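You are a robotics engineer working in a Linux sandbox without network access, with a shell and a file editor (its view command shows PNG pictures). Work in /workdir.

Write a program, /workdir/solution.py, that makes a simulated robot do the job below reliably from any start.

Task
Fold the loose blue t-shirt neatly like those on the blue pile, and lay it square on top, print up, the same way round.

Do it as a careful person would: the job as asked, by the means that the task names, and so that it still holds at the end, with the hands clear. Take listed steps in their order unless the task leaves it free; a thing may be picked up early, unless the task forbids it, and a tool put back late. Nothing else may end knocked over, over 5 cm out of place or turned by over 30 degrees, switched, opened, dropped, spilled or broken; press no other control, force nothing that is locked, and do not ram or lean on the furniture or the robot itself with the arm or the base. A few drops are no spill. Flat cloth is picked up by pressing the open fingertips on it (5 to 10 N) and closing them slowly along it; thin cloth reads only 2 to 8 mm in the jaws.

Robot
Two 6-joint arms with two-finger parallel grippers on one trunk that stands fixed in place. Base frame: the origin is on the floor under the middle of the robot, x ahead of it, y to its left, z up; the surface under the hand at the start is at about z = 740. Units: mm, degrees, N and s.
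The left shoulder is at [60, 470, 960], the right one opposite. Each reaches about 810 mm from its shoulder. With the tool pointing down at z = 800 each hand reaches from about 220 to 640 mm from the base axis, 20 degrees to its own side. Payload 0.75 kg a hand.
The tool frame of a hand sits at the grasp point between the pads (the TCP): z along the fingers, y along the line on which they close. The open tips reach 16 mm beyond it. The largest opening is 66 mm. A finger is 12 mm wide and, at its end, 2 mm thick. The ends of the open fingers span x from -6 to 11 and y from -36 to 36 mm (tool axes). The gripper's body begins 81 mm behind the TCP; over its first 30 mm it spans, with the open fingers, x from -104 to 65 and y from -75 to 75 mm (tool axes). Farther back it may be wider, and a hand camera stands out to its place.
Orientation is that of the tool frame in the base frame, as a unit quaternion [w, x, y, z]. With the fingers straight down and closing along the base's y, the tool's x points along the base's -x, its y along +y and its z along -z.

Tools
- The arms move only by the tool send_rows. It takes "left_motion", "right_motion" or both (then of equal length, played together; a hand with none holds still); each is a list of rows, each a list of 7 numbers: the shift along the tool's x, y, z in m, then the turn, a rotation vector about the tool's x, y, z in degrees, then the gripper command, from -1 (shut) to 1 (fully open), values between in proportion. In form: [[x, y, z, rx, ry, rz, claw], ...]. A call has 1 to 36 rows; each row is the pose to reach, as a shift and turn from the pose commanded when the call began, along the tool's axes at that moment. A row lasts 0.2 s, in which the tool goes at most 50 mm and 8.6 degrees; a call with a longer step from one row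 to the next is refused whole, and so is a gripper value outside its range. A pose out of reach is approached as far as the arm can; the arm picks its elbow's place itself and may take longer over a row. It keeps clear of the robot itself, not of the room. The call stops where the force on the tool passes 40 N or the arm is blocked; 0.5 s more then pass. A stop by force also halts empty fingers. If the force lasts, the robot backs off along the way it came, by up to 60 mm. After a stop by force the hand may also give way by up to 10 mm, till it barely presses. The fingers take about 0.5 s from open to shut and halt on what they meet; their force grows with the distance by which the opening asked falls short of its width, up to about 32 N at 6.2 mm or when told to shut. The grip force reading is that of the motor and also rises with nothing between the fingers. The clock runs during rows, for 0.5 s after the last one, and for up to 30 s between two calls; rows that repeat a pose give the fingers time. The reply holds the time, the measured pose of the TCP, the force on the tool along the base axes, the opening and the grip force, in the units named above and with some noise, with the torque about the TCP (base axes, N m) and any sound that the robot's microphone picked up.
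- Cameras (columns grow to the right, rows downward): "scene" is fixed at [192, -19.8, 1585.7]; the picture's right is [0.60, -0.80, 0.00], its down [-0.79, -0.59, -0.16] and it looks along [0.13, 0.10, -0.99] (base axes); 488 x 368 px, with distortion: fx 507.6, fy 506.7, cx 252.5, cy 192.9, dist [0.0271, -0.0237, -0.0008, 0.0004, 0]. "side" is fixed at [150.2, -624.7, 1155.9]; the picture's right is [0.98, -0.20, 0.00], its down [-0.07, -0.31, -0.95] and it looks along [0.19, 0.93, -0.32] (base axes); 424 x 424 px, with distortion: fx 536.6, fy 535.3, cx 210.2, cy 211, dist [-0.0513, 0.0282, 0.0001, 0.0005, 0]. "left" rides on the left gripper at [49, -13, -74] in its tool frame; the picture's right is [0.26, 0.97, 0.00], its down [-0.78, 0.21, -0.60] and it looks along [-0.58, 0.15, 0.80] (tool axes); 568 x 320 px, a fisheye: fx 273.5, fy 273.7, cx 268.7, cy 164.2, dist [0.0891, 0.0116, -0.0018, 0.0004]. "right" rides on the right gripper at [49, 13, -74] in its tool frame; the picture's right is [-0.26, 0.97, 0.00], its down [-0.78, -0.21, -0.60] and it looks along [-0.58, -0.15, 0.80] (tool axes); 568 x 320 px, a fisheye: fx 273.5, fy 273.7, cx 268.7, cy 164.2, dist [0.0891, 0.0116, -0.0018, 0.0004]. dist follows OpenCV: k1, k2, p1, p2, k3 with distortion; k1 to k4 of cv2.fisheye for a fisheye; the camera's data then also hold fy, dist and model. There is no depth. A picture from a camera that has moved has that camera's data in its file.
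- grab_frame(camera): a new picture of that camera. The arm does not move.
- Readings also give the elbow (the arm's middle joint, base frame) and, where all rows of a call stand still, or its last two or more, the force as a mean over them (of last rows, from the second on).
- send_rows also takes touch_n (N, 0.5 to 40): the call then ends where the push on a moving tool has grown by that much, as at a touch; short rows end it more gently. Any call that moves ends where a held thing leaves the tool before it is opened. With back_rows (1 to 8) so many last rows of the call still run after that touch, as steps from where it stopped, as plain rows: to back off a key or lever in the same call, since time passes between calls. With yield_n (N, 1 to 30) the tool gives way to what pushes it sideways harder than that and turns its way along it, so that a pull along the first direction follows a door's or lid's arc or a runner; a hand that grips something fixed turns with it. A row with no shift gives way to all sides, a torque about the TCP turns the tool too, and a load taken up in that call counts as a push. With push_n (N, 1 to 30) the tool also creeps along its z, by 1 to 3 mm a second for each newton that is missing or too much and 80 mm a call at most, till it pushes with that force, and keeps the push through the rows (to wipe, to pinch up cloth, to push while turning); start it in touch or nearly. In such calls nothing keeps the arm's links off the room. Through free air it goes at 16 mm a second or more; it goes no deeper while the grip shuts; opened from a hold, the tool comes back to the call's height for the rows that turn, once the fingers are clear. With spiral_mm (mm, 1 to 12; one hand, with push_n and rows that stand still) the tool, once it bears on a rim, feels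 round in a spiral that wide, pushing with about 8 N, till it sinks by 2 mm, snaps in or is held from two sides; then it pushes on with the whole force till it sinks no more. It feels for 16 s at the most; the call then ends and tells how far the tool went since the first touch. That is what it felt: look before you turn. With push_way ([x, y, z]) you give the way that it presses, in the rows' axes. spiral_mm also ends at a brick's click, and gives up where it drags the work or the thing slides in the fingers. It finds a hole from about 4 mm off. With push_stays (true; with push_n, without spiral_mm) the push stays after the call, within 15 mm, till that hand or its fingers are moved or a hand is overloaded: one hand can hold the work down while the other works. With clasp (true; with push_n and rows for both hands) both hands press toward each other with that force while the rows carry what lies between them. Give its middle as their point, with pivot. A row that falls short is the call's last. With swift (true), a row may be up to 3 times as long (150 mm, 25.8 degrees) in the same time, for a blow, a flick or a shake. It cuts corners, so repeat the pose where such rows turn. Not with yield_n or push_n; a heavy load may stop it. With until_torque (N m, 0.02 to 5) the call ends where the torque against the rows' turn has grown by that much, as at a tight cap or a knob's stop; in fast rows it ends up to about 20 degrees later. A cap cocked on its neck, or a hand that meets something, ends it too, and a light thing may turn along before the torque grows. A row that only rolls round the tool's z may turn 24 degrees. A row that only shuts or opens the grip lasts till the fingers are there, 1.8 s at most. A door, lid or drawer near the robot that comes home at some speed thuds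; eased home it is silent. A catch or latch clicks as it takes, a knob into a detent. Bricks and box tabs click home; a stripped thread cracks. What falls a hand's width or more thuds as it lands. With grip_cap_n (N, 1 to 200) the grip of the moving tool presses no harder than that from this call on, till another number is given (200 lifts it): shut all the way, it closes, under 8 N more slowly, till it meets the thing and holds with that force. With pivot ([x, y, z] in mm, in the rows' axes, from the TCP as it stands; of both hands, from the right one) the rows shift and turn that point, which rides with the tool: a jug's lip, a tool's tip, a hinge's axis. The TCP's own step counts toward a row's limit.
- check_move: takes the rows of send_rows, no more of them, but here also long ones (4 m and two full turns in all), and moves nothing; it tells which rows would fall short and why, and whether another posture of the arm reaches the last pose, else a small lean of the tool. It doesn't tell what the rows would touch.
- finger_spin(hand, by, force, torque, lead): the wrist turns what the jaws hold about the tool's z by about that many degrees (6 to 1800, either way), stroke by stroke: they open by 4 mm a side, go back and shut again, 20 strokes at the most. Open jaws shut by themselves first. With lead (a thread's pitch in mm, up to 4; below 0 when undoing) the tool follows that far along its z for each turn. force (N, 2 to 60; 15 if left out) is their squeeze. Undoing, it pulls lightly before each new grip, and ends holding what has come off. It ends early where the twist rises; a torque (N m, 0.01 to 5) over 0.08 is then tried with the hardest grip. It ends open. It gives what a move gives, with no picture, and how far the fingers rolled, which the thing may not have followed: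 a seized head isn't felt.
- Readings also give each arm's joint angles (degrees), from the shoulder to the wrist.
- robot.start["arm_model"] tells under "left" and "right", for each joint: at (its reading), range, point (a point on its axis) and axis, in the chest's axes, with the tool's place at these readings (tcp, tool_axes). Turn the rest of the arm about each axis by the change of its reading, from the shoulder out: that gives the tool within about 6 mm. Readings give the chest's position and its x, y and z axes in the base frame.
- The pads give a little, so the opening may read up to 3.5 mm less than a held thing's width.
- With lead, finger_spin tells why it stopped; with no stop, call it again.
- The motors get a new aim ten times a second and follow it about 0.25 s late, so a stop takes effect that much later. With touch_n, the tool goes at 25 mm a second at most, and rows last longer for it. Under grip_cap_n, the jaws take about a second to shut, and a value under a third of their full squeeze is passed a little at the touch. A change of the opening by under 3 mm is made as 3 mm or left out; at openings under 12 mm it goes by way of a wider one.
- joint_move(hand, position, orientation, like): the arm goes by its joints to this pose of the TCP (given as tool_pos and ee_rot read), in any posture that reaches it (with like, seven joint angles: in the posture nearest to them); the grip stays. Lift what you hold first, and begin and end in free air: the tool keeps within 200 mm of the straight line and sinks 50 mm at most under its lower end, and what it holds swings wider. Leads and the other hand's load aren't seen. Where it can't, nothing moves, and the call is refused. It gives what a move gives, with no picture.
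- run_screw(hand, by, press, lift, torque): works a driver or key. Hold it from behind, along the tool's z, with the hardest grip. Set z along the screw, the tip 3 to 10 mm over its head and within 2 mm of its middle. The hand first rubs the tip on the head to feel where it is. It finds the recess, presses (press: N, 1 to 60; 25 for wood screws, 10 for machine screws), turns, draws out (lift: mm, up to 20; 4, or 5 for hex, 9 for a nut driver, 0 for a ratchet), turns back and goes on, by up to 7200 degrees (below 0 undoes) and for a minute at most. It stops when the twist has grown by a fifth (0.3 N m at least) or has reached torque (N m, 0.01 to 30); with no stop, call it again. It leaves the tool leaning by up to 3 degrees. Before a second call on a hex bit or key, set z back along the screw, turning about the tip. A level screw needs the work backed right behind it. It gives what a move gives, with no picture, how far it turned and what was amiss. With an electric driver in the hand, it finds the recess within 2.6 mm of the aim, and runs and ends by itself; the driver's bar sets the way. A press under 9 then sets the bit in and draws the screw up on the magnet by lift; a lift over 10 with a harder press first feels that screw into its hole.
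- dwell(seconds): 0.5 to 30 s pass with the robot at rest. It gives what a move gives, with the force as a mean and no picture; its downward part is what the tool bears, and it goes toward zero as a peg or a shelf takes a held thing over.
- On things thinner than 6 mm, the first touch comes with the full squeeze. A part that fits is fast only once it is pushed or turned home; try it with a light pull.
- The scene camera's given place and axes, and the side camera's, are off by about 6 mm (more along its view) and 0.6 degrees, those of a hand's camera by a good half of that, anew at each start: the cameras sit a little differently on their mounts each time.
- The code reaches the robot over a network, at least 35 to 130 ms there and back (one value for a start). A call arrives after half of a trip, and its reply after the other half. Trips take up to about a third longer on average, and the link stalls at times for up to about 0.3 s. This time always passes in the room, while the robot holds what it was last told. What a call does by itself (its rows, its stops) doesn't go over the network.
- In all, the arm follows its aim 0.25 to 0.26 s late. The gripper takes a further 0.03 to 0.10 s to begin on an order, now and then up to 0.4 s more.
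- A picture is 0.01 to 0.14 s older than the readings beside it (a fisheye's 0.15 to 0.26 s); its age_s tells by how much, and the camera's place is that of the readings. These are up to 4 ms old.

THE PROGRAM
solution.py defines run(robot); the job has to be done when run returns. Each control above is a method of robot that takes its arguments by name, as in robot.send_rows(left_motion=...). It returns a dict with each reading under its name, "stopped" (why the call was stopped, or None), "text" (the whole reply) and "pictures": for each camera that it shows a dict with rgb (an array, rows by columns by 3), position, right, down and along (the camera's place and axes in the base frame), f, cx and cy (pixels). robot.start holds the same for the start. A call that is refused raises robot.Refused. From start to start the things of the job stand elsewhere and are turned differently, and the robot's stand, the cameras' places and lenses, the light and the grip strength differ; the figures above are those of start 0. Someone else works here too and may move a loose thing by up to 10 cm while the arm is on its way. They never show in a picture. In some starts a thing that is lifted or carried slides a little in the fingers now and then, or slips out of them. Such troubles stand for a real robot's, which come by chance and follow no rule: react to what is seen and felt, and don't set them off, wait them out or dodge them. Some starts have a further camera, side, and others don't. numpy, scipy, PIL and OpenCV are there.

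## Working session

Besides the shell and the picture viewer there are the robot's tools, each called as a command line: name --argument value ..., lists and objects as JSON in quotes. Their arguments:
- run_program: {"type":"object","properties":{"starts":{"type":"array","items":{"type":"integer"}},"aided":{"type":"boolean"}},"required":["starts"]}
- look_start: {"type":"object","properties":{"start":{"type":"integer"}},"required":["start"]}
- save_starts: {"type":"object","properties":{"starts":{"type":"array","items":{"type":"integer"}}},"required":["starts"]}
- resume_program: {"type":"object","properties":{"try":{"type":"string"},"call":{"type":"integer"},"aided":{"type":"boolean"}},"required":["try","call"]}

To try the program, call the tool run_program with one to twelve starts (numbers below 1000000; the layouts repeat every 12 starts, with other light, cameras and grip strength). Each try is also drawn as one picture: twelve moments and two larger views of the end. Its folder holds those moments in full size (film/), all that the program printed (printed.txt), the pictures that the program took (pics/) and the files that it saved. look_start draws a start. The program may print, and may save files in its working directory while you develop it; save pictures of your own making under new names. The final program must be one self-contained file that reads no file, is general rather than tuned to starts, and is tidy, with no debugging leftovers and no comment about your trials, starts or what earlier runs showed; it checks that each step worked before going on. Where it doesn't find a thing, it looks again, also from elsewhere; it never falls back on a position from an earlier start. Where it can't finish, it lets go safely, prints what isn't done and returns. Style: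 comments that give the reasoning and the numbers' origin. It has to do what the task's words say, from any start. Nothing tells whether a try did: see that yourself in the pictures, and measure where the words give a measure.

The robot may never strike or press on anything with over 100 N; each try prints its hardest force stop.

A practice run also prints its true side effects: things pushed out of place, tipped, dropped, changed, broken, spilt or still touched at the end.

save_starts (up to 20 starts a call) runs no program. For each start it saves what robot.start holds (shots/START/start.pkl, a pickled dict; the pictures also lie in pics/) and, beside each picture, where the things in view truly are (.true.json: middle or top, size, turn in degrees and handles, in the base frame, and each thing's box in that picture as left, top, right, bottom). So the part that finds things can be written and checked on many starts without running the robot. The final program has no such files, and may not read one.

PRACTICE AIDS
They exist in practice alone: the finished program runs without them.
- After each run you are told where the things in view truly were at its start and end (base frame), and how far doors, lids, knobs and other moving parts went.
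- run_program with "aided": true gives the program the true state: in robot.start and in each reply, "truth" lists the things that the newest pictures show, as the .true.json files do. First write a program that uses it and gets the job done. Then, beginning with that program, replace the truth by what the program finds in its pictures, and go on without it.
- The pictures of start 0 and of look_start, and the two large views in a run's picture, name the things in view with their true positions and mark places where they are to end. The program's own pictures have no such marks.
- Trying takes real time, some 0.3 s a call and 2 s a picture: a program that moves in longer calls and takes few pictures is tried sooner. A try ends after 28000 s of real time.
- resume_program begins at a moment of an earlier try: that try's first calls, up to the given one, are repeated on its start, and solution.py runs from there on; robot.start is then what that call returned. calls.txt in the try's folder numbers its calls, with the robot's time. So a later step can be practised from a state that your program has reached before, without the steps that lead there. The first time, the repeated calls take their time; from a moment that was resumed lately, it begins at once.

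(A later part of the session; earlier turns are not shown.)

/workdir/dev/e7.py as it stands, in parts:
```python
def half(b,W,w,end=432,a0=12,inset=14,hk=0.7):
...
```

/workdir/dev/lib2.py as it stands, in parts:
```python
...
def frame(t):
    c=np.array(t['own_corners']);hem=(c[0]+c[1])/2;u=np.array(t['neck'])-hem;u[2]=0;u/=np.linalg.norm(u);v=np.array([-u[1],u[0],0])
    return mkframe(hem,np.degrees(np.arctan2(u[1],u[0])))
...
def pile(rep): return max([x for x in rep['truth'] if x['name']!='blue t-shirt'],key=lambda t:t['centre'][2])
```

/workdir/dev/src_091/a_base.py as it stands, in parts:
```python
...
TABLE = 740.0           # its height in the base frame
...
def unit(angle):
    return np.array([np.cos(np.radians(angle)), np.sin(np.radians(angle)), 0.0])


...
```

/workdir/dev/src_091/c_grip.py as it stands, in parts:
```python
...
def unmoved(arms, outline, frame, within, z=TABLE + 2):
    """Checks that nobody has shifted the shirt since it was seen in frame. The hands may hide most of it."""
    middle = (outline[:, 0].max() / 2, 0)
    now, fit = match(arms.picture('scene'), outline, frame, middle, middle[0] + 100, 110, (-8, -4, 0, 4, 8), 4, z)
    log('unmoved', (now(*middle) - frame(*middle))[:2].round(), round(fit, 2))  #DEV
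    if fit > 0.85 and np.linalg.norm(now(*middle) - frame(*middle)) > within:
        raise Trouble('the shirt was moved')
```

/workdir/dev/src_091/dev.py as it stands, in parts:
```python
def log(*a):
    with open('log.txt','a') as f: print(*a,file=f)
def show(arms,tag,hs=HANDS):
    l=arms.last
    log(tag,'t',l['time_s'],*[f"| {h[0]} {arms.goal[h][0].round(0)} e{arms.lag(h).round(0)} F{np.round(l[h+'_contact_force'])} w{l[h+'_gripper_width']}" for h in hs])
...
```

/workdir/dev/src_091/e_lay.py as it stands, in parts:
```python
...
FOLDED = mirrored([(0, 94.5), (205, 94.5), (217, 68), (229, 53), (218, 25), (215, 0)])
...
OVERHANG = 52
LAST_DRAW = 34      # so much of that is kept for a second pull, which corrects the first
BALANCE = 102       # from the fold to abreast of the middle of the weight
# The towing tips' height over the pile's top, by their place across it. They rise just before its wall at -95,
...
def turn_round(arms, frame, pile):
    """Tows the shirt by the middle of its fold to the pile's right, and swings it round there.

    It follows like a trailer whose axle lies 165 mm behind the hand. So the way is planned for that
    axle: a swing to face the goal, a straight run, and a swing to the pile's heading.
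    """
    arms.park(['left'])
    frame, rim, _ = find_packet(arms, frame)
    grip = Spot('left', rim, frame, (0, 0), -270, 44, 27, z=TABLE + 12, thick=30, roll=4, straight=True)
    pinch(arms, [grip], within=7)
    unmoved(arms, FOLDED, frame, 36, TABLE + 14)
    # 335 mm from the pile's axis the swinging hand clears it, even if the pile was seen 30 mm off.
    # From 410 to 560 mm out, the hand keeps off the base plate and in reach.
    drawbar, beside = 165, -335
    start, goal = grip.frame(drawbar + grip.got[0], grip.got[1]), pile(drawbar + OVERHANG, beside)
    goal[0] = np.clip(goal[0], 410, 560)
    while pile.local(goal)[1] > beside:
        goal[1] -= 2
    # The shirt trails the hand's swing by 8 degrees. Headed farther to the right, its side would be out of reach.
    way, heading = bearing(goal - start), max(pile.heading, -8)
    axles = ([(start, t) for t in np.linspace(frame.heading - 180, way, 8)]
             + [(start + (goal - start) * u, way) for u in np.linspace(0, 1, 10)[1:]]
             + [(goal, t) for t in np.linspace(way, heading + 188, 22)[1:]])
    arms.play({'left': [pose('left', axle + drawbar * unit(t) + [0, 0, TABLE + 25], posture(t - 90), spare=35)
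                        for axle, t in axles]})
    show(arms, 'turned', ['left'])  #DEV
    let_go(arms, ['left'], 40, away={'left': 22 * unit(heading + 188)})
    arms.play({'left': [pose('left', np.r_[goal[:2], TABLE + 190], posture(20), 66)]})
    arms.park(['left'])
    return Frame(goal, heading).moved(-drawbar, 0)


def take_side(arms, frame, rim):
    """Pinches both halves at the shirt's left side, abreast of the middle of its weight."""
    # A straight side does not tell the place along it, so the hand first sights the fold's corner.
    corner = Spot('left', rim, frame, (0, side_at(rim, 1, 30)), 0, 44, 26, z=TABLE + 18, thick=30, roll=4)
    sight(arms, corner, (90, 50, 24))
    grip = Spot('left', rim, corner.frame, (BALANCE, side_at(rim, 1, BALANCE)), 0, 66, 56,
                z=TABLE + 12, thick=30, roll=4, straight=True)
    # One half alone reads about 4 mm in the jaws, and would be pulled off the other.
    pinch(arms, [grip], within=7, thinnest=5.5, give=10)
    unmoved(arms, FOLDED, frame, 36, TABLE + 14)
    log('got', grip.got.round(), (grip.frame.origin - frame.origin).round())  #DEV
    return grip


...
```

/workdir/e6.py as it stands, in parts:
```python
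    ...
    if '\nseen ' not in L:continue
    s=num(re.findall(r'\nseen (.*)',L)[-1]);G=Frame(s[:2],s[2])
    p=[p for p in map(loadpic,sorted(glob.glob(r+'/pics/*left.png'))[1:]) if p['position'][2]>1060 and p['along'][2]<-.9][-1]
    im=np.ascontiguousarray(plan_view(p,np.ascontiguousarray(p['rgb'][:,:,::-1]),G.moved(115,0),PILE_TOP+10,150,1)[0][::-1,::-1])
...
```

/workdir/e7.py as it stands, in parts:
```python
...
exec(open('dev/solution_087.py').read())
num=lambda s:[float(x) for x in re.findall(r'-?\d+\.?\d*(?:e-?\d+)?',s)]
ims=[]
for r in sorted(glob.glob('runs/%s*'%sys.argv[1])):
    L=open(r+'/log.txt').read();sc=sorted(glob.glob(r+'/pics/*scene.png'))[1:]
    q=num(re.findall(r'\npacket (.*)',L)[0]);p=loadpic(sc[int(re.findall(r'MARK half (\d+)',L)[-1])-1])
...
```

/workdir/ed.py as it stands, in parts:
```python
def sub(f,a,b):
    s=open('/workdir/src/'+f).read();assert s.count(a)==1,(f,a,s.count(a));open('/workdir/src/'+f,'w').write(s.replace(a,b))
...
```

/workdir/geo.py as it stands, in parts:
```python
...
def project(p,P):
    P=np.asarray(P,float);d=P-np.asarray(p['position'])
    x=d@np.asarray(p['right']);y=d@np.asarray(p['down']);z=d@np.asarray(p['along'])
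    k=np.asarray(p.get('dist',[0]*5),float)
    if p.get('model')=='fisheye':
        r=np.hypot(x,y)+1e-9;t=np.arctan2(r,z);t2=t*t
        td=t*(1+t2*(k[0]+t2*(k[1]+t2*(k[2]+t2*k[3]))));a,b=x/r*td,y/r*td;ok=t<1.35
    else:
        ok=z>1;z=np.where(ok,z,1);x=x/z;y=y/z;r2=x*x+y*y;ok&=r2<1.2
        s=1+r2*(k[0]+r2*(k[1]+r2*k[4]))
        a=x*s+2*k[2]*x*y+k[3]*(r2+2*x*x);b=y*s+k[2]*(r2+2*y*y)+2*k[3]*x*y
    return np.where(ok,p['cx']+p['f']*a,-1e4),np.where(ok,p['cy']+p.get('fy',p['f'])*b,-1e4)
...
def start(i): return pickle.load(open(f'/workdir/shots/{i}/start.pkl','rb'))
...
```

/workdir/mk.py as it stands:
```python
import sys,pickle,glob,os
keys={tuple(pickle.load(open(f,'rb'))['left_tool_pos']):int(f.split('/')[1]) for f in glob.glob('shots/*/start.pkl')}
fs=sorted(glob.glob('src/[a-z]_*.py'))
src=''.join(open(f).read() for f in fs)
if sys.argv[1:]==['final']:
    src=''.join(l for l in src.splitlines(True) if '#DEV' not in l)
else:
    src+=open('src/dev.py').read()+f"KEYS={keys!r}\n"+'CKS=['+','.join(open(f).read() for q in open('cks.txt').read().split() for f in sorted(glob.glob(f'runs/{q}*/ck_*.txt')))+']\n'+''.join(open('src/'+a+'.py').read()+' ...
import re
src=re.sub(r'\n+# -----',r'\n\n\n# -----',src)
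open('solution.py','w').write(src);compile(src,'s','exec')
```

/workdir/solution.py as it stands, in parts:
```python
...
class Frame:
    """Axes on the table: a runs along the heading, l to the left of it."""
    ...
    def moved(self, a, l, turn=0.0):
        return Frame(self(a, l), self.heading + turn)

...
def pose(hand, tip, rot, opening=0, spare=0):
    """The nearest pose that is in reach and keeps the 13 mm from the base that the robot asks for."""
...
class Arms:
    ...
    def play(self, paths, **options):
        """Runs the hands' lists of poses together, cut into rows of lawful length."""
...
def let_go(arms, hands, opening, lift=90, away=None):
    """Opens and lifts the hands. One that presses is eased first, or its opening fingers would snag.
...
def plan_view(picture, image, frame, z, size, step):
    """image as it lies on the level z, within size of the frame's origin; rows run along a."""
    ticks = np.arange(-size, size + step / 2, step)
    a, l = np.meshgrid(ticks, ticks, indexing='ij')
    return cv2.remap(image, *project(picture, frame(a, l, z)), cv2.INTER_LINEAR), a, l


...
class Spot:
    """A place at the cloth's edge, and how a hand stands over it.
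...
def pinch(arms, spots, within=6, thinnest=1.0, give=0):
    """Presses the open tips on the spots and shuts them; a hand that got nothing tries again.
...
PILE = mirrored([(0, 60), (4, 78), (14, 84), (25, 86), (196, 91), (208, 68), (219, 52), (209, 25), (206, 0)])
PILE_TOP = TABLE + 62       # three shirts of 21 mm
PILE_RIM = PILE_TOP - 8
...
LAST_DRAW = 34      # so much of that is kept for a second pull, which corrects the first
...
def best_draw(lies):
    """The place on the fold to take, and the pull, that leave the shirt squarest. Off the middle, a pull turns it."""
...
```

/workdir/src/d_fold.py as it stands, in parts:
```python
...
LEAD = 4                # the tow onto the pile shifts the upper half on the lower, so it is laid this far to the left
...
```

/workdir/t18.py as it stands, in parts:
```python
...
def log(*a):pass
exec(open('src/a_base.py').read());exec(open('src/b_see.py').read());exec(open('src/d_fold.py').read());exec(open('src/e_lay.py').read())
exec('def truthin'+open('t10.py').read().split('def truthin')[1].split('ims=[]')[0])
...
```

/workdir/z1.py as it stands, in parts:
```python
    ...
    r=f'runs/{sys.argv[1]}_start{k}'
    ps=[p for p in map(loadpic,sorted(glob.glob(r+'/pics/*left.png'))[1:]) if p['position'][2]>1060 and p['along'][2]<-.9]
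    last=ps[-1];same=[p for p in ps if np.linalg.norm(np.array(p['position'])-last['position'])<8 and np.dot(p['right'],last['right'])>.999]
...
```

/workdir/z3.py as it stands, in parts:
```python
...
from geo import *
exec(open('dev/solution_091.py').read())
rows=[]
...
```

```bash
cd /workdir && cat > src/y1.py <<'E'
V=dict(give=0,bite=25,op=44,up=14,away=22,drawn=5,rel=40,roll=4,two=1)
def draw_fold(arms, pile, lies):
    l, pull = best_draw(lies)
    if V['two'] and lies.origin[0] > LAST_DRAW + 8:
        pull *= 1 - LAST_DRAW / lies.origin[0]
    log('draw', l, pull.round(),V)
    grip = Spot('left', PILE, pile, (0, 45), 90, V['op'], 0, PILE_TOP + 5, PILE_RIM, thick=27, roll=V['roll'], straight=True)
    grip.at = lies(V['bite']-V['op']/2, l + 6)[:2]
    grip.at[0] += np.clip(12 + grip.opening / 2 - grip.at[0], 0, 9)
    pinch(arms, [grip], within=7, give=V['give'])
    way = grip.got + np.linspace((V['give'],0), pull[:2] + (V['drawn'], 0), 6)
    arms.play({'left': [pose('left', grip.frame(a, l, grip.top + grip.rise + V['up']), grip.rot) for a, l in way]})
    show(arms, 'drawn', ['left'])
    let_go(arms, ['left'], V['rel'], 55, away={'left': -V['away'] * pile.axes[0]})
E
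cat > var.sh <<'E'
#!/bin/bash
# var.sh "k=v,..." [modules]
python mk.py r1 ${2:-y1} && echo "V.update(dict($1))" >> solution.py
E
chmod +x var.sh; ./var.sh "give=14,drawn=14"; tail -3 solution.py; cat > z4.py <<'E'
# resumed runs: top views before and after each draw
import glob,cv2,numpy as np,sys,re
from geo import loadpic
exec(open('dev/solution_091.py').read())
num=lambda s:[float(x) for x in re.findall(r'-?\d+\.?\d*(?:e-?\d+)?',s)]
ims=[]
for r in sum((sorted(glob.glob('runs/%s*'%q)) for q in sys.argv[1:]),[]):
    k=re.findall(r'start(\d+)',r)[0];L=open(r+'/log.txt').read()
    s=num(re.findall(r'\nseen (.*)',L if '\nseen ' in L else open(f'runs/090_start{k}/log.txt').read())[-1]);G=Frame(s[:2],s[2])
    p=[p for p in map(loadpic,sorted(glob.glob(r+'/pics/*left.png'))[1:]) if p['position'][2]>1060 and p['along'][2]<-.9][-1]
    im=np.ascontiguousarray(plan_view(p,np.ascontiguousarray(p['rgb'][:,:,::-1]),G.moved(115,0),PILE_TOP+10,140,.8)[0][::-1,::-1])
    cv2.polylines(im,[(np.array([(140-l,140-(a-115)) for a,l in PILE])/.8).round().astype('i4')],True,(0,255,255),1)
    cv2.putText(im,r[5:],(3,14),0,0.45,(0,255,255),1);ims.append(im)
    t=L[L.rfind('RESUME' if 'RESUME' in L else 'CHECK square'):]
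    print(r[5:],'w',re.findall(r'\n(?:shut|drawn) .* w(\S+)',t),'lies',[np.round(num(x)[:3]).astype(int).tolist() for x in re.findall(r'\n(?:over )?lies (.*)',t)],'print',re.findall(r'\nrainbow (\S+)',t),'top',re.findall(r"top_z': (\d+)",t)[-1:],re.findall(r'MISS|TROUBLE|STOP\w*',t))
c=4
while len(ims)%c:ims.append(ims[0]*0)
cv2.imwrite('m1.png',np.vstack([np.hstack(ims[i:i+c]) for i in range(0,len(ims),c)]))
E
python z4.py 090
```

```text
    let_go(arms, ['left'], V['rel'], 55, away={'left': -V['away'] * pile.axes[0]})

V.update(dict(give=14,drawn=14))
090_start156 w ['3.2', '3.2', '3.1', '3.1'] lies [[44, 5, -3], [34, 1, -2], [-6, -18, 8]] print ['0.83', '0.65', '0.48'] top ['841'] []
090_start157 w ['3.4', '3.4', '3.4', '3.3'] lies [[42, 3, -5], [33, 0, -3], [-9, -14, 4]] print ['0.83', '0.7', '0.55'] top ['842'] []
090_start158 w ['3.6', '3.4'] lies [[40, 14, -2], [3, 7, -1]] print ['0.9', '0.69'] top ['837'] []
090_start159 w ['4.2', '3.8', '3.5', '3.5'] lies [[46, 4, -1], [31, -2, 0], [-7, -8, 0]] print ['0.96', '0.89', '0.82'] top ['846'] []
090_start160 w ['5.5', '3.5', '4.0', '3.5'] lies [[63, -19, 8], [25, -10, 3], [-4, -5, 0]] print ['0.94', '0.87', '0.68'] top ['839'] []
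090_start161 w ['3.9', '3.9', '6.2', '4.7'] lies [[59, 2, -3], [29, -4, -2], [-4, -1, 2]] print ['0.92', '0.69', '0.65'] top ['843'] []
090_start162 w ['3.9', '3.9', '3.9', '3.6'] lies [[55, 0, -3], [25, -4, 4], [-7, 7, -3]] print ['0.96', '0.86', '0.79'] top ['842'] []
090_start163 w ['3.6', '3.2', '3.4', '3.4'] lies [[57, -11, 6], [34, -7, 2], [0, -3, 0]] print ['0.94', '0.69', '0.48'] top ['844'] []
090_start164 w ['3.7', '3.4', '4.0', '3.7'] lies [[43, -13, 3], [34, -13, 3], [-4, -4, 1]] print ['0.91', '0.76', '0.67'] top ['846'] []
090_start165 w ['3.7', '3.4', '4.4', '3.4'] lies [[61, 3, 2], [38, 3, 2], [0, 6, 0]] print ['1.0', '0.85', '0.7'] top ['843'] []
090_start166 w ['4.4', '3.7', '4.4', '4.0'] lies [[60, -5, 2], [35, -5, 0], [-11, 1, 2]] print ['0.96', '0.83', '0.88'] top ['839'] []
090_start167 w ['3.3', '3.3', '4.0', '3.6'] lies [[48, -4, 0], [28, -8, 2], [-8, -3, -2]] print ['0.91', '0.72', '0.62'] top ['844'] []
```

View /workdir/m1.png

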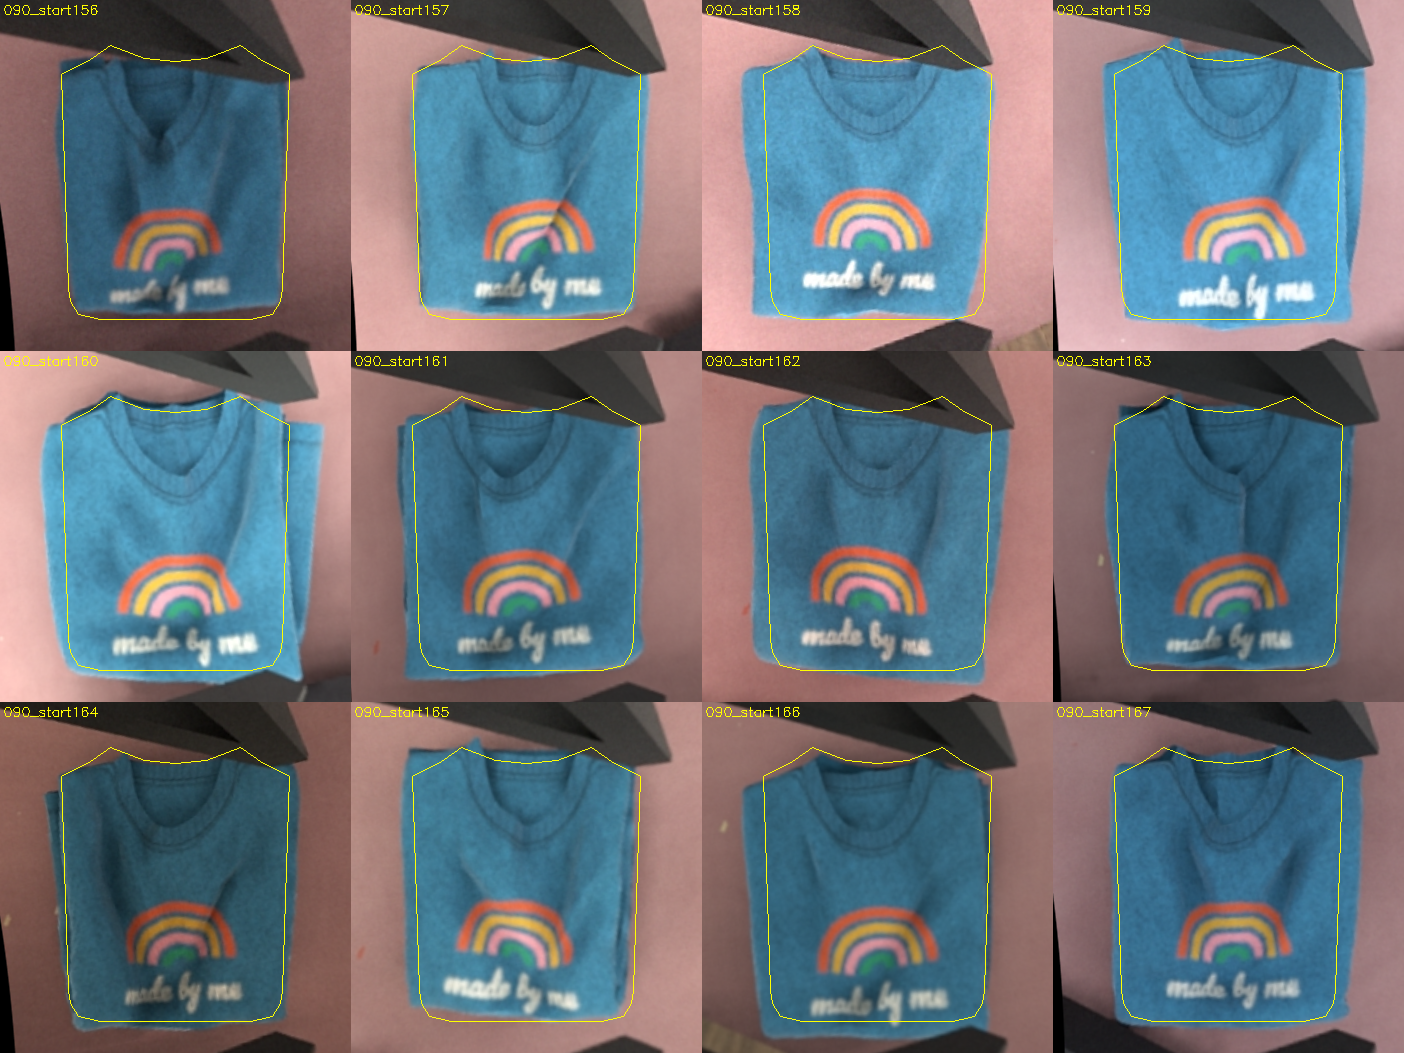

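resume_program --try "090_start163" --call 119 --aided true

```text
start 163: the program ran to its end; ended at 205 s after 29 calls; force stops 0; side effects: none; picture: runs/092_start163/film.png
truly, at the start (base frame, mm): blue t-shirt middle [430.0, 40.0, 742.0], its own corners (two of the hem, then the upper outer ends) [[189.0, -111.0, 742.0], [210.0, 221.0, 742.0], [561.0, 285.0, 743.0], [528.0, -219.0, 743.0]], the middle of its top edge [633.0, 28.0, 742.0], 100% lying open; folded blue t-shirt middle [377.0, 409.0, 792.0], turned -80.0 degrees; folded blue t-shirt middle [389.0, 415.0, 771.0], turned -79.0 degrees; folded blue t-shirt middle [382.0, 419.0, 750.0], turned -82.0 degrees
truly, at the end (base frame, mm): blue t-shirt middle [368.0, 409.0, 816.0], its own corners (two of the hem, then the upper outer ends) [[453.0, 490.0, 808.0], [470.0, 343.0, 808.0], [388.0, 428.0, 808.0], [343.0, 410.0, 807.0]], the middle of its top edge [476.0, 429.0, 810.0], 26% lying open; folded blue t-shirt middle [377.0, 409.0, 792.0], turned -80.0 degrees; folded blue t-shirt middle [389.0, 415.0, 771.0], turned -79.0 degrees; folded blue t-shirt middle [382.0, 419.0, 750.0], turned -82.0 degrees
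```

resume_program --try "090_start167" --call 105 --aided true

```text
start 167: the program ran to its end; ended at 188 s after 30 calls; force stops 0; side effects: none; picture: runs/093_start167/film.png
truly, at the start (base frame, mm): blue t-shirt middle [437.0, 20.0, 742.0], its own corners (two of the hem, then the upper outer ends) [[199.0, -137.0, 742.0], [213.0, 196.0, 742.0], [563.0, 267.0, 743.0], [541.0, -237.0, 743.0]], the middle of its top edge [640.0, 11.0, 742.0], 100% lying open
truly, at the end (base frame, mm): blue t-shirt middle [340.0, 495.0, 816.0], its own corners (two of the hem, then the upper outer ends) [[379.0, 585.0, 808.0], [447.0, 475.0, 807.0], [369.0, 529.0, 817.0], [361.0, 497.0, 807.0]], the middle of its top edge [439.0, 555.0, 804.0], 28% lying open; folded blue t-shirt middle [354.0, 495.0, 771.0], turned -63.0 degrees; folded blue t-shirt middle [346.0, 497.0, 750.0], turned -66.0 degrees
```

```bash
cd /workdir && python z4.py 090_start163 092 090_start167 093; cut -c1-200 runs/092_start163/log.txt | grep -v "press\|TRUTH\|MARK\|PILE"
```

```text
090_start163 w ['3.6', '3.2', '3.4', '3.4'] lies [[57, -11, 6], [34, -7, 2], [0, -3, 0]] print ['0.94', '0.69', '0.48'] top ['844'] []
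092_start163 w ['3.7', '3.6', '3.7', '3.6'] lies [[57, -11, 6], [36, -8, 5], [0, 2, -2]] print ['0.94', '0.81', '0.59'] top ['844'] []
090_start167 w ['3.3', '3.3', '4.0', '3.6'] lies [[48, -4, 0], [28, -8, 2], [-8, -3, -2]] print ['0.91', '0.72', '0.62'] top ['844'] []
093_start167 w ['3.6', '3.6', '4.0', '3.6'] lies [[48, -3, 0], [36, -8, 2], [1, -8, 3]] print ['0.92', '0.8', '0.76'] top ['843'] []
RESUME square 119 168.7 168.7
rainbow 0.94 (array([111.,   0.]), 2.0)
  print [ 57. -10.] 2
over lies [ 57. -11.] 6.1
  look left [ 7. -5.] -4 0.99 lag [ 2. -2.  0.] tilt 0.0 az 90.0 rise 0
draw 0 [-23.   5.   0.] {'give': 14, 'bite': 25, 'op': 44, 'up': 14, 'away': 22, 'drawn': 14, 'rel': 40, 'roll': 4, 'two': 1}
  look left [3. 1.] -6 0.98 lag [-1. -1.  5.] tilt 0.0 az 90.0 rise 0
down t 180.3 | l [337. 394. 800.] e[ 2. -4.  6.] F[-2.  1. 12.] w43.9
  miss left [-1.  2.]
shut t 183.2 | l [351. 397. 800.] e[ 3. -4.  6.] F[-6.  1. 15.] w3.7
drawn t 185.0 | l [329. 393. 819.] e[ 0. -2. -2.] F[ 8. -1. -4.] w3.6
rainbow 0.81 (array([90., -2.]), 4.0)
  print [ 36. -13.] 4
lies [36. -8.] 4.8 [29. 29. 44. 45.]
draw -5 [-36.   6.   0.] {'give': 14, 'bite': 25, 'op': 44, 'up': 14, 'away': 22, 'drawn': 14, 'rel': 40, 'roll': 4, 'two': 1}
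  look left [1. 0.] -6 0.94 lag [-0. -3.  2.] tilt 0.0 az 90.0 rise 0
down t 196.3 | l [315. 389. 800.] e[ 2. -6.  5.] F[-2. -1. 13.] w44.9
  miss left [-1.  2.]
shut t 198.6 | l [328. 392. 800.] e[ 3. -5.  6.] F[-2.  1. 13.] w3.7
drawn t 200.3 | l [294. 385. 819.] e[-0. -2. -2.] F[ 9. -2. -3.] w3.6
rainbow 0.59 (array([54., -2.]), -1.0)
  print [-1. -9.] -1
lies [-0.  2.] -1.7 [3. 5. 6. 4.]
```

View /workdir/m1.png

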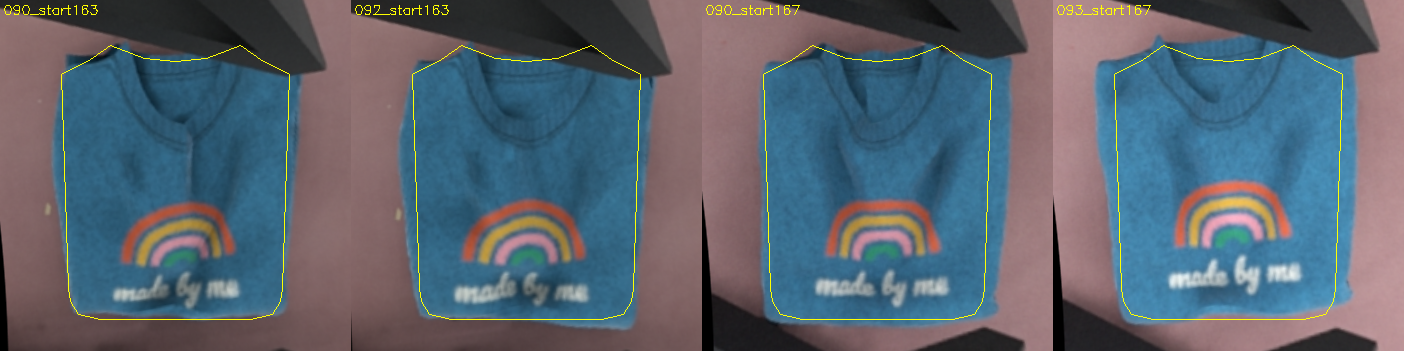

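```bash
cd /workdir && ./var.sh "give=22,drawn=16"
```

```text
(no output)
```

resume_program --try "090_start163" --call 119 --aided true

```text
start 163: the program ran to its end; ended at 204 s after 29 calls; force stops 0; side effects: none; picture: runs/094_start163/film.png
truly, at the start (base frame, mm): blue t-shirt middle [430.0, 40.0, 742.0], its own corners (two of the hem, then the upper outer ends) [[189.0, -111.0, 742.0], [210.0, 221.0, 742.0], [561.0, 285.0, 743.0], [528.0, -219.0, 743.0]], the middle of its top edge [633.0, 28.0, 742.0], 100% lying open; folded blue t-shirt middle [377.0, 409.0, 792.0], turned -80.0 degrees; folded blue t-shirt middle [389.0, 415.0, 771.0], turned -79.0 degrees; folded blue t-shirt middle [382.0, 419.0, 750.0], turned -82.0 degrees
truly, at the end (base frame, mm): blue t-shirt middle [370.0, 411.0, 816.0], its own corners (two of the hem, then the upper outer ends) [[453.0, 492.0, 808.0], [472.0, 346.0, 808.0], [388.0, 430.0, 808.0], [344.0, 411.0, 807.0]], the middle of its top edge [477.0, 433.0, 811.0], 26% lying open; folded blue t-shirt middle [377.0, 409.0, 792.0], turned -80.0 degrees; folded blue t-shirt middle [389.0, 415.0, 771.0], turned -79.0 degrees; folded blue t-shirt middle [382.0, 419.0, 750.0], turned -82.0 degrees
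```

resume_program --try "090_start167" --call 105 --aided true

```text
start 167: the program ran to its end; ended at 193 s after 30 calls; force stops 0; side effects: none; picture: runs/095_start167/film.png
truly, at the start (base frame, mm): blue t-shirt middle [437.0, 20.0, 742.0], its own corners (two of the hem, then the upper outer ends) [[199.0, -137.0, 742.0], [213.0, 196.0, 742.0], [563.0, 267.0, 743.0], [541.0, -237.0, 743.0]], the middle of its top edge [640.0, 11.0, 742.0], 100% lying open
truly, at the end (base frame, mm): blue t-shirt middle [341.0, 495.0, 816.0], its own corners (two of the hem, then the upper outer ends) [[381.0, 584.0, 808.0], [447.0, 472.0, 808.0], [370.0, 528.0, 817.0], [361.0, 497.0, 807.0]], the middle of its top edge [442.0, 552.0, 804.0], 28% lying open; folded blue t-shirt middle [354.0, 495.0, 771.0], turned -63.0 degrees; folded blue t-shirt middle [346.0, 497.0, 750.0], turned -66.0 degrees
```

```bash
cd /workdir && python z4.py 090_start163 092 094 090_start167 093 095;  cut -c1-200 runs/094_start163/log.txt runs/095_start167/log.txt| grep "^down\|^shut\|^drawn"
```

```text
090_start163 w ['3.6', '3.2', '3.4', '3.4'] lies [[57, -11, 6], [34, -7, 2], [0, -3, 0]] print ['0.94', '0.69', '0.48'] top ['844'] []
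092_start163 w ['3.7', '3.6', '3.7', '3.6'] lies [[57, -11, 6], [36, -8, 5], [0, 2, -2]] print ['0.94', '0.81', '0.59'] top ['844'] []
094_start163 w ['3.7', '3.6', '3.7', '3.6'] lies [[57, -11, 6], [40, -5, 4], [4, 1, -1]] print ['0.94', '0.79', '0.72'] top ['847'] []
090_start167 w ['3.3', '3.3', '4.0', '3.6'] lies [[48, -4, 0], [28, -8, 2], [-8, -3, -2]] print ['0.91', '0.72', '0.62'] top ['844'] []
093_start167 w ['3.6', '3.6', '4.0', '3.6'] lies [[48, -3, 0], [36, -8, 2], [1, -8, 3]] print ['0.92', '0.8', '0.76'] top ['843'] []
095_start167 w ['5.6', '5.3', '5.0', '4.6'] lies [[48, -2, -1], [37, -8, 1], [1, -4, 1]] print ['0.9', '0.82', '0.8'] top ['843'] []
down t 181.0 | l [337. 393. 798.] e[ 3. -4.  7.] F[-3.  1. 18.] w43.7
shut t 183.2 | l [358. 397. 800.] e[ 0. -4.  6.] F[-7.  1. 12.] w3.7
drawn t 184.9 | l [331. 393. 819.] e[ 1. -0. -2.] F[ 8. -1. -4.] w3.6
down t 195.8 | l [317. 391. 801.] e[ 2. -3.  4.] F[-3.  2. 14.] w42.7
shut t 198.4 | l [338. 395. 801.] e[ 2. -4.  5.] F[-2.  0. 12.] w3.7
drawn t 200.2 | l [293. 389. 819.] e[ 0. -1. -2.] F[ 8. -2. -3.] w3.6
down t 163.7 | l [294. 481. 801.] e[ 2. -3.  3.] F[-2.  0. 14.] w44.2
shut t 166.4 | l [314. 491. 801.] e[ 2. -4.  4.] F[-7. -0. 20.] w5.6
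drawn t 168.2 | l [298. 479. 818.] e[-1. -2. -1.] F[ 7.  2. -4.] w5.3
down t 184.0 | l [284. 476. 801.] e[ 2. -4.  4.] F[-3. -1. 16.] w43.2
shut t 186.7 | l [303. 486. 801.] e[ 3. -4.  4.] F[-6. -1. 16.] w5.0
drawn t 188.4 | l [264. 468. 818.] e[-1. -3. -1.] F[ 7.  0. -3.] w4.6
```

View /workdir/m1.png

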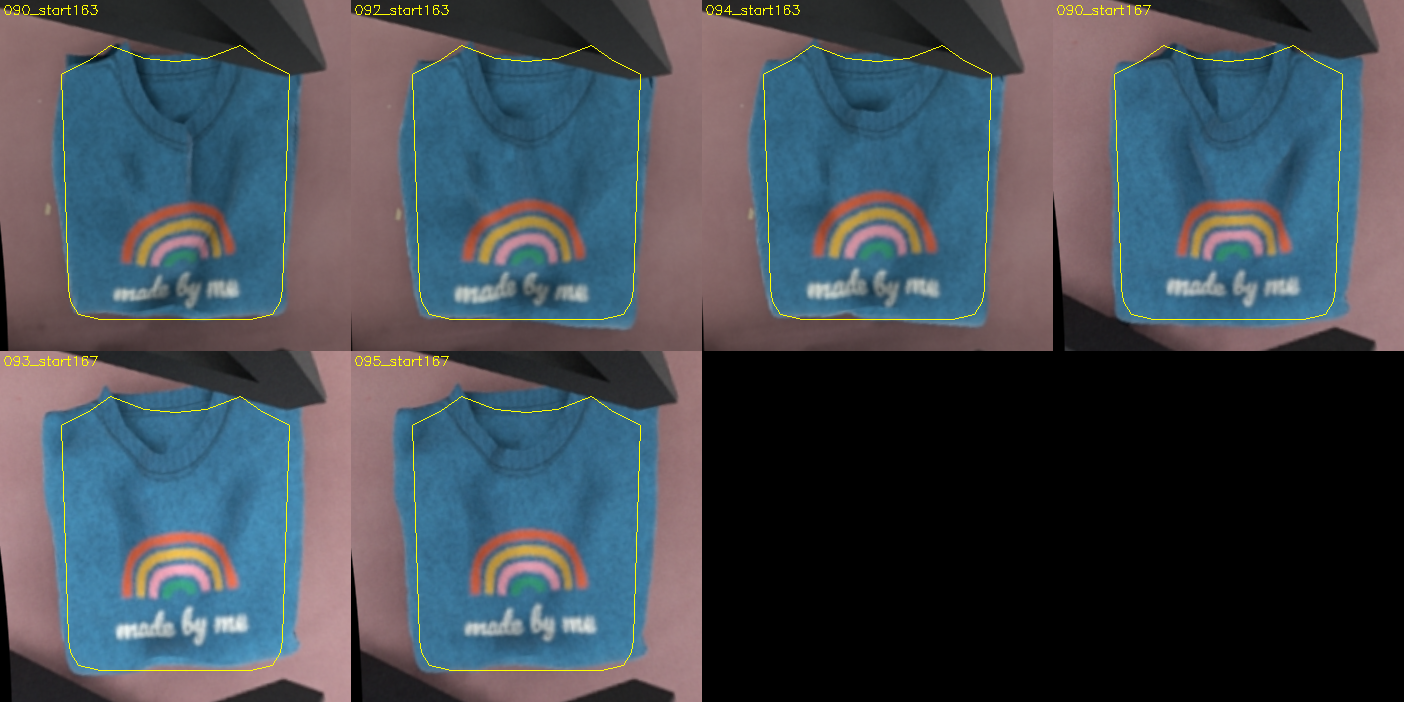

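```bash
cd /workdir && cat t30.py t31.py t28.py t22.py t21.py | cut -c1-330
```

```text
# first landing of the half fold: what tells the upper half's offset from the lower
import glob,numpy as np,re,sys,ast,cv2,pickle
from geo import loadpic
exec(open('dev/solution_087.py').read())
np.set_printoptions(suppress=True,linewidth=220)
num=lambda s:[float(x) for x in re.findall(r'-?\d+\.?\d*(?:e-?\d+)?',s)]
D=[];ims=[]
for r in sorted(sum((glob.glob('runs/%s*'%q) for q in sys.argv[1].split(',')),[])):
    try:L=open(r+'/log.txt').read()
    except:continue
    if 'TRUTH half' not in L or 'TRUTH land' not in L or '  aside' not in L:continue
    try:ck=ast.literal_eval(open(r+'/ck_tow.txt').read());err=np.array(ck[1][3][1])
    except Exception as e:print(r,e);continue
    pre,post=L.split('\n  aside ',1)
    s=num(re.findall(r'\nstrip (.*)',pre)[-1]);F=Frame(s[:2],s[2])
    aside=np.array([float(x) for x in post.split('\n')[0].strip('[]').split()])
    ld=num(re.findall(r'\nland t \S+ (.*)',post)[0]);tips=np.array([np.add(ld[0:3],ld[3:6]),np.add(ld[10:13],ld[13:16])])
    n=int(re.findall(r'MARK land (\d+)',post)[0])
    sc=sorted(glob.glob(r+'/pics/*scene.png'))
    fs=sorted(glob.glob(r+'/pics/*.png'));k=[i for i,f in enumerate(fs) if f.endswith('right.png')][-1]
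    f=[f for f in fs[k:] if 'scene' in f][0];p=loadpic(f);p['position']=np.array(p['position'])+err
    T=[ast.literal_eval(t) for t in re.findall(r'TRUTH (?:land|half) (.*)',post)]
    E=re.findall(r'TRUTH end (.*)',post)
    D.append(dict(r=r[5:],F=F.origin[:2].tolist()+[F.heading],aside=aside,tips=tips,f=f,err=err,T=T,E=E and ast.literal_eval(E[-1]),strip=s,fl=fs[k-1],fr=fs[k],T0=ast.literal_eval(re.findall(r'TRUTH drawn (.*)',pre)[-1])))
    im=np.ascontiguousarray(plan_view(p,np.ascontiguousarray(p['rgb'][:,:,::-1]),F.moved(120,0),TABLE+8,150,1.25)[0][::-1,::-1])
    for t in F.local(tips):cv2.circle(im,(int((150-t[1])/1.25),int((270-t[0])/1.25)),3,(0,0,255),1)
    cv2.putText(im,r[5:],(3,14),0,0.4,(0,255,255),1);ims.append(im)
pickle.dump(D,open('dev/land.pkl','wb'));print(len(D))
c=6;ims=ims[-30:]
while len(ims)%c:ims.append(ims[0]*0)
cv2.imwrite('m.png',np.vstack([np.hstack(ims[i:i+c]) for i in range(0,len(ims),c)]))
import glob,numpy as np,re,sys,ast,cv2,pickle
from geo import loadpic
exec(open('dev/solution_087.py').read())
np.set_printoptions(suppress=True,linewidth=220)
D=pickle.load(open('dev/land.pkl','rb'));R=[]
for d in D:
    F=Frame(d['F'][:2],d['F'][2]);p=loadpic(d['f']);p['position']=np.array(p['position'])+d['err']
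    tips=F.local(d['tips']);T=d['T'][0]
    c=F.local(np.array(T['corners'],float));c=c[np.argsort(c[:,0])];n=F.local(np.array(T['neck'],float));own=F.local(np.array(T['own_corners'],float))[:2]
    hemc=c[:2,1].mean();hemo=own[:,1].mean()
    H=d['T'][-1];nh=F.local(np.array(H['neck'],float));oh=F.local(np.array(H['own_corners'],float))[:2]
    # hem's sides by the scene camera
    l,e=edge_beyond(p,F.moved(0,0,180),(-60,60),np.arange(-50,51),TABLE+3)
    hem=-np.median(e) if len(e)>5 else 0
    ed=[]
    for side in(1,-1):
        _,e=edge_beyond(p,F.moved(0,0,90*side),(50,150),-side*(hem+np.arange(5,35)),TABLE+6)
        ed.append(side*np.median(e) if len(e)>5 else np.nan)
    a=d['aside'];seen=np.abs(a)<22;cor=np.where(seen,a,0.6*np.sum(a,where=seen)).clip(-12,12).mean()
    s0=F.local(np.array(d['T0']['corners'],float));s0=s0[np.argsort(s0[:,0])];n0=F.local(np.array(d['T0']['neck'],float));o0=F.local(np.array(d['T0']['own_corners'],float))[:2,1].mean()
    row=[n[1]-hemo,nh[1]-oh[:,1].mean(),cor,tips[:,1].mean(),n[1],hemo,hemc,np.mean(ed),ed[0]-ed[1],hem,n0[1],o0,s0[:2,1].mean(),s0[2:,1].mean()]
    R.append(row);print(d['r'].ljust(13),np.round(row),np.round(ed))
R=np.array(R);np.save('dev/t31.npy',R)
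print('off1 offH cor tips neck hemo hemc hemS wS hem n0 o0 h0 s0');print(np.nanmean(R,0).round(1));print(np.nanstd(R,0).round(1))
def reg(name,y,*X):
    A=np.c_[np.ones(len(y)),*X];ok=np.isfinite(A).all(1);c=np.linalg.lstsq(A[ok],y[ok],rcond=None)[0];print(name,ok.sum(),c.round(2),'sd',y[ok].std().round(1),'->',(y[ok]-A[ok]@c).std().round(1))
o1,oH,cor,tp,n,ho,hc,hs,w,hem,n0,o0,h0,s0=R.T
reg('offH~off1,cor',oH,o1,cor);reg('off1~cor',o1,cor);reg('off1~tips-hemo',o1,tp-ho);reg('off1~tips-hemS',o1,tp-hs);reg('off1~tips,hemS',o1,tp,hs);reg('off1~tips,hemS,cor',o1,tp,hs,cor)
reg('offH~tips,hemS,cor',oH,tp,hs,cor);reg('hemo~hemS',ho-o0,hs);reg('neck~tips',n-n0,tp)
print('--- cleaner target')
k=-(n0-s0)+(o0-h0);t1=o1+k;tH=oH+k
print(np.round([t1.mean(),t1.std(),tH.mean(),tH.std()],1))
reg('t1~cor',t1,cor);reg('t1~tips-hemS',t1,tp-hs);reg('t1~tips,hemS,cor',t1,tp,hs,cor);reg('tH~tips,hemS,cor',tH,tp,hs,cor);reg('tH~t1,cor',tH,t1,cor)
W=[];TE=[];SW=[]
for d,kk in zip(D,k):
    if not d['E']:W.append(np.nan);TE.append(np.nan);SW.append(np.nan);continue
    T=d['E'];c=np.array(T['corners'],float)[:,:2];nn=np.array(T['neck'],float)[:2];h=np.array(T['own_corners'],float)[:2,:2]
    c=c[np.argsort(np.linalg.norm(c-nn,axis=1))];G=Frame(c[2:].mean(0),bearing(c[:2].mean(0)-c[2:].mean(0)))
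    W.append(np.ptp(G.local(c)[:,1]));TE.append(-(G.local(nn)[1]-G.local(h.mean(0))[1])+kk);SW.append(np.mean(d['strip'][4:9]))
W,TE,SW=map(np.array,(W,TE,SW))
for x in sorted(zip(TE.round(),W.round(),SW,[d['r'] for d in D])):print(*x)
ok=np.isfinite(W)
reg('W~SW,|TE|',W[ok],SW[ok]-183,abs(TE[ok]));reg('W~SW,TE,TE2',W[ok],SW[ok]-183,TE[ok],TE[ok]**2/10)
S=np.array([d['strip'][4:9] for d in D]);print(S[ok].mean(0),S[ok].std(0),[np.corrcoef(S[ok,i],W[ok])[0,1].round(2) for i in range(5)])
# lateral offset of the neck from the middle of the hem, through the steps (positive: to the robot's left at the half fold)
import glob,numpy as np,re,sys,ast
exec(open('src/a_base.py').read())
np.set_printoptions(suppress=True,linewidth=220)
num=lambda s:[float(x) for x in re.findall(r'-?\d+\.?\d*',s)]
def st(t):
    T=ast.literal_eval(t);c=np.array(T['corners'],float)[:,:2];h=np.array(T['own_corners'],float)[:2,:2];n=np.array(T['neck'],float)[:2]
    c=c[np.argsort(np.linalg.norm(c-n,axis=1))];far=c[:2];near=c[2:]
    v=near[0]-near[1];v/=np.linalg.norm(v);a=np.array([v[1],-v[0]])
    if a@(near.mean(0)-far.mean(0))<0:a=-a
    F=Frame(near.mean(0),bearing(a))
    return F.local(n)[1],F.local(h.mean(0))[1],np.ptp(F.local(far)[:,1]),np.ptp(F.local(near)[:,1]),np.ptp(F.local(c)[:,1])
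R=[]
for r in sorted(sum((glob.glob('runs/%s*'%q) for q in sys.argv[1].split(',')),[])):
    try:L=open(r+'/log.txt').read()
    except:continue
    if 'TRUTH end' not in L or 'TRUTH land' not in L:continue
    lands=re.findall(r'TRUTH land (.*)',L)
    S=[st(lands[0]),st(lands[-1])]+[st(re.findall(r'TRUTH %s (.*)'%k,L)[-1]) for k in('half','round','over','end')]
    aside=re.findall(r'  aside (.*)',L)
    row=[s[0]-s[1] for s in S]+[S[2][2],S[-1][2],S[-1][4]]
    R.append(row)
    print(r[5:].ljust(13),np.int_(np.round(row[:6])),'hem',np.int_(np.round([s[1] for s in S])),'farw',np.int_(np.round(row[6:])),len(lands),aside)
R=np.array(R);print(R.mean(0).round(1));print(R.std(0).round(1));print(np.corrcoef(R.T).round(2))
# widths of the packet (truth corners) through the stages, and extents on the pile
import glob,numpy as np,re,sys,ast
exec(open('src/a_base.py').read())
E=[]
for r in sorted(sum((glob.glob('runs/%s*'%q) for q in sys.argv[1].split(',')),[])):
    L=open(r+'/log.txt').read()
    if 'TRUTH end' not in L:continue
    row=[]
    for tag in ('half','pivot','over','end'):
        m=re.findall(r'TRUTH %s (.*)'%tag,L)
        if not m:row+=[np.nan]*2;continue
        T=ast.literal_eval(m[-1]);c=np.array(T['corners'],float);n=np.array(T['neck'],float)
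        c=c[np.argsort(np.linalg.norm(c[:,:2]-n[:2],axis=1))]
        row+=[np.linalg.norm((c[2]-c[3])[:2]),np.linalg.norm((c[0]-c[1])[:2])]
    x,y,h=map(float,re.findall(r'PILE end \[(\S+), (\S+), \S+ (\S+)',L)[-1]);F=Frame((x,y),h).moved(-114.5,0)
    c=F.local(c);row+=[c[:,1].min(),c[:,1].max(),np.ptp(c[:,1]),c[:,0].min(),F.local(n)[0]]
    E.append(row);print(r[5:].ljust(12),np.round(row))
print('near/far width at half, pivot, over, end; lmin lmax span amin neck');print(np.nanmean(E,0).round());print(np.nanstd(E,0).round())
# truth near/far through the stages of the draw, with measured and planned
import glob,numpy as np,re,sys,ast
exec(open('src/a_base.py').read())
E=[]
for r in sorted(sum((glob.glob('runs/%s*'%q) for q in sys.argv[1].split(',')),[])):
    L=open(r+'/log.txt').read()
    if 'MARK over' not in L:continue
    out=[];F=None
    for l in L[L.index('MARK over'):].split('\n'):
        m=re.match(r'PILE (over|laid) \[(\S+), (\S+), \S+ (\S+)',l)
        if m:F=Frame((float(m[2]),float(m[3])),float(m[4])).moved(-114.5,0)
        m=re.match(r'TRUTH (over|laid) (.*)',l)
        if m:
            T=ast.literal_eval(m[2]);c=F.local(np.array(T['corners'],float));c=c[np.lexsort((c[:,1]>0,c[:,0]>c[:,0].mean()))]
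            t=np.r_[(c[0]+c[1])/2,(c[2]+c[3])/2];out.append('T(%d %d|%d %d)'%tuple(t.round()));last=t,c,T['top_z']
        m=re.search(r'lies \[ *(\S+) +(\S+?) *\] (\S+)',l)
        if m:out.append('M(%d %d|%d)'%(float(m[1]),float(m[2]),float(m[2])+195*np.sin(np.radians(float(m[3])))))
        m=re.match(r'draw (\S+) \[ *(\S+) +(\S+) .*array\(\[ *(\S+), +(\S+?) *\]\), (\S+)\)',l)
        if m:out.append('\n      l%s pull %s %s P(%d %d|%d)'%(m[1],m[2],m[3],float(m[4]),float(m[5]),float(m[5])+195*np.sin(np.radians(float(m[6])))))
        if l.startswith('PILE end'):
            m=re.findall(r'PILE (?:bare|end) \[(\S+), (\S+), \S+ (\S+)',L);out.append('drag %s'%(np.array(m[-1],float)-np.array(m[0],float)))
        if l.startswith(('TROUBLE','STOPPED','SHORT')):out.append(l[:5])
    print(r[5:].ljust(12),*out,'corners l',last[1][:,1].round(),'top',last[2]);E.append(last[0])
print(np.mean(E,0).round(1),np.std(E,0).round(1))
```

```bash
cd /workdir && python - <<'E'
from ed import *
sub('e_lay.py',"""    pinch(arms, [grip], within=7)
    # Shutting the jaws has drawn the fold 5 mm already.
    way = grip.got + np.linspace(0, pull[:2] + (5, 0), 6)
""","""    pinch(arms, [grip], within=7, give=FOLD_GIVE)
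    # The jaws have gathered the fold toward the inner finger; of that give, 8 mm are slack.
    way = grip.got + np.linspace((FOLD_GIVE, 0), pull[:2] + (FOLD_GIVE - 8, 0), 6)
""")
sub('e_lay.py',"""BALANCE = 102 ""","""# Pinching the fold, the hand moves inward by nearly a finger's stroke. The finger on the cloth then stays
# put, instead of dragging wrinkles into the upper half.
FOLD_GIVE = 20
BALANCE = 102 """)
sub('e_lay.py',"""    pinch(arms, [grip], within=7)
    unmoved(arms, FOLDED, frame, 36, TABLE + 14)
    # 335""","""    pinch(arms, [grip], within=7, give=FOLD_GIVE)
    unmoved(arms, FOLDED, frame, 36, TABLE + 14)
    # 335""")
sub('e_lay.py',"""    drawbar, beside = 165, -335
    start, goal = grip.frame(drawbar + grip.got[0], grip.got[1]), pile(drawbar + OVERHANG, beside)
""","""    drawbar, beside = 152, -335
    axle = drawbar + grip.got[0] + FOLD_GIVE - 8
    start, goal = grip.frame(axle, grip.got[1]), pile(axle + OVERHANG, beside)
""")
sub('e_lay.py',"whose axle lies 165 mm behind","whose axle lies 152 mm behind")
sub('e_lay.py',"return Frame(goal, heading).moved(-drawbar, 0)","return Frame(goal, heading).moved(-axle, 0)")
sub('e_lay.py',"for axle, t in axles]})","for at, t in axles]})")
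sub('e_lay.py',"pose('left', axle + drawbar * unit(t) + [0, 0, TABLE + 25]","pose('left', at + drawbar * unit(t) + [0, 0, TABLE + 25]")
sub('e_lay.py',"thinnest=5.5, give=10)","thinnest=5.5, give=SIDE_GIVE)")
sub('e_lay.py',"FOLD_GIVE = 20\n","FOLD_GIVE = 20\nSIDE_GIVE = 10\n")
E
cat > src/y2.py <<'E'
_run=run
def run(robot):
    global SIDE_GIVE,LEAD
    if round(robot.start['left_tool_pos'][0]*10)%2:SIDE_GIVE,LEAD=20,1
    log('VARIANT',SIDE_GIVE,LEAD);_run(robot)
E
sed -n '/^def turn_round/,/^def take_side/p' src/e_lay.py; > cks.txt; python mk.py y2
```

```text
def turn_round(arms, frame, pile):
    """Tows the shirt by the middle of its fold to the pile's right, and swings it round there.

    It follows like a trailer whose axle lies 152 mm behind the hand. So the way is planned for that
    axle: a swing to face the goal, a straight run, and a swing to the pile's heading.
    """
    arms.park(['left'])
    frame, rim, _ = find_packet(arms, frame)
    grip = Spot('left', rim, frame, (0, 0), -270, 44, 27, z=TABLE + 12, thick=30, roll=4, straight=True)
    pinch(arms, [grip], within=7, give=FOLD_GIVE)
    unmoved(arms, FOLDED, frame, 36, TABLE + 14)
    # 335 mm from the pile's axis the swinging hand clears it, even if the pile was seen 30 mm off.
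    # From 410 to 560 mm out, the hand keeps off the base plate and in reach.
    drawbar, beside = 152, -335
    axle = drawbar + grip.got[0] + FOLD_GIVE - 8
    start, goal = grip.frame(axle, grip.got[1]), pile(axle + OVERHANG, beside)
    goal[0] = np.clip(goal[0], 410, 560)
    while pile.local(goal)[1] > beside:
        goal[1] -= 2
    # The shirt trails the hand's swing by 8 degrees. Headed farther to the right, its side would be out of reach.
    way, heading = bearing(goal - start), max(pile.heading, -8)
    axles = ([(start, t) for t in np.linspace(frame.heading - 180, way, 8)]
             + [(start + (goal - start) * u, way) for u in np.linspace(0, 1, 10)[1:]]
             + [(goal, t) for t in np.linspace(way, heading + 188, 22)[1:]])
    arms.play({'left': [pose('left', at + drawbar * unit(t) + [0, 0, TABLE + 25], posture(t - 90), spare=35)
                        for at, t in axles]})
    show(arms, 'turned', ['left'])  #DEV
    let_go(arms, ['left'], 40, away={'left': 22 * unit(heading + 188)})
    arms.play({'left': [pose('left', np.r_[goal[:2], TABLE + 190], posture(20), 66)]})
    arms.park(['left'])
    return Frame(goal, heading).moved(-axle, 0)


def take_side(arms, frame, rim):
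```

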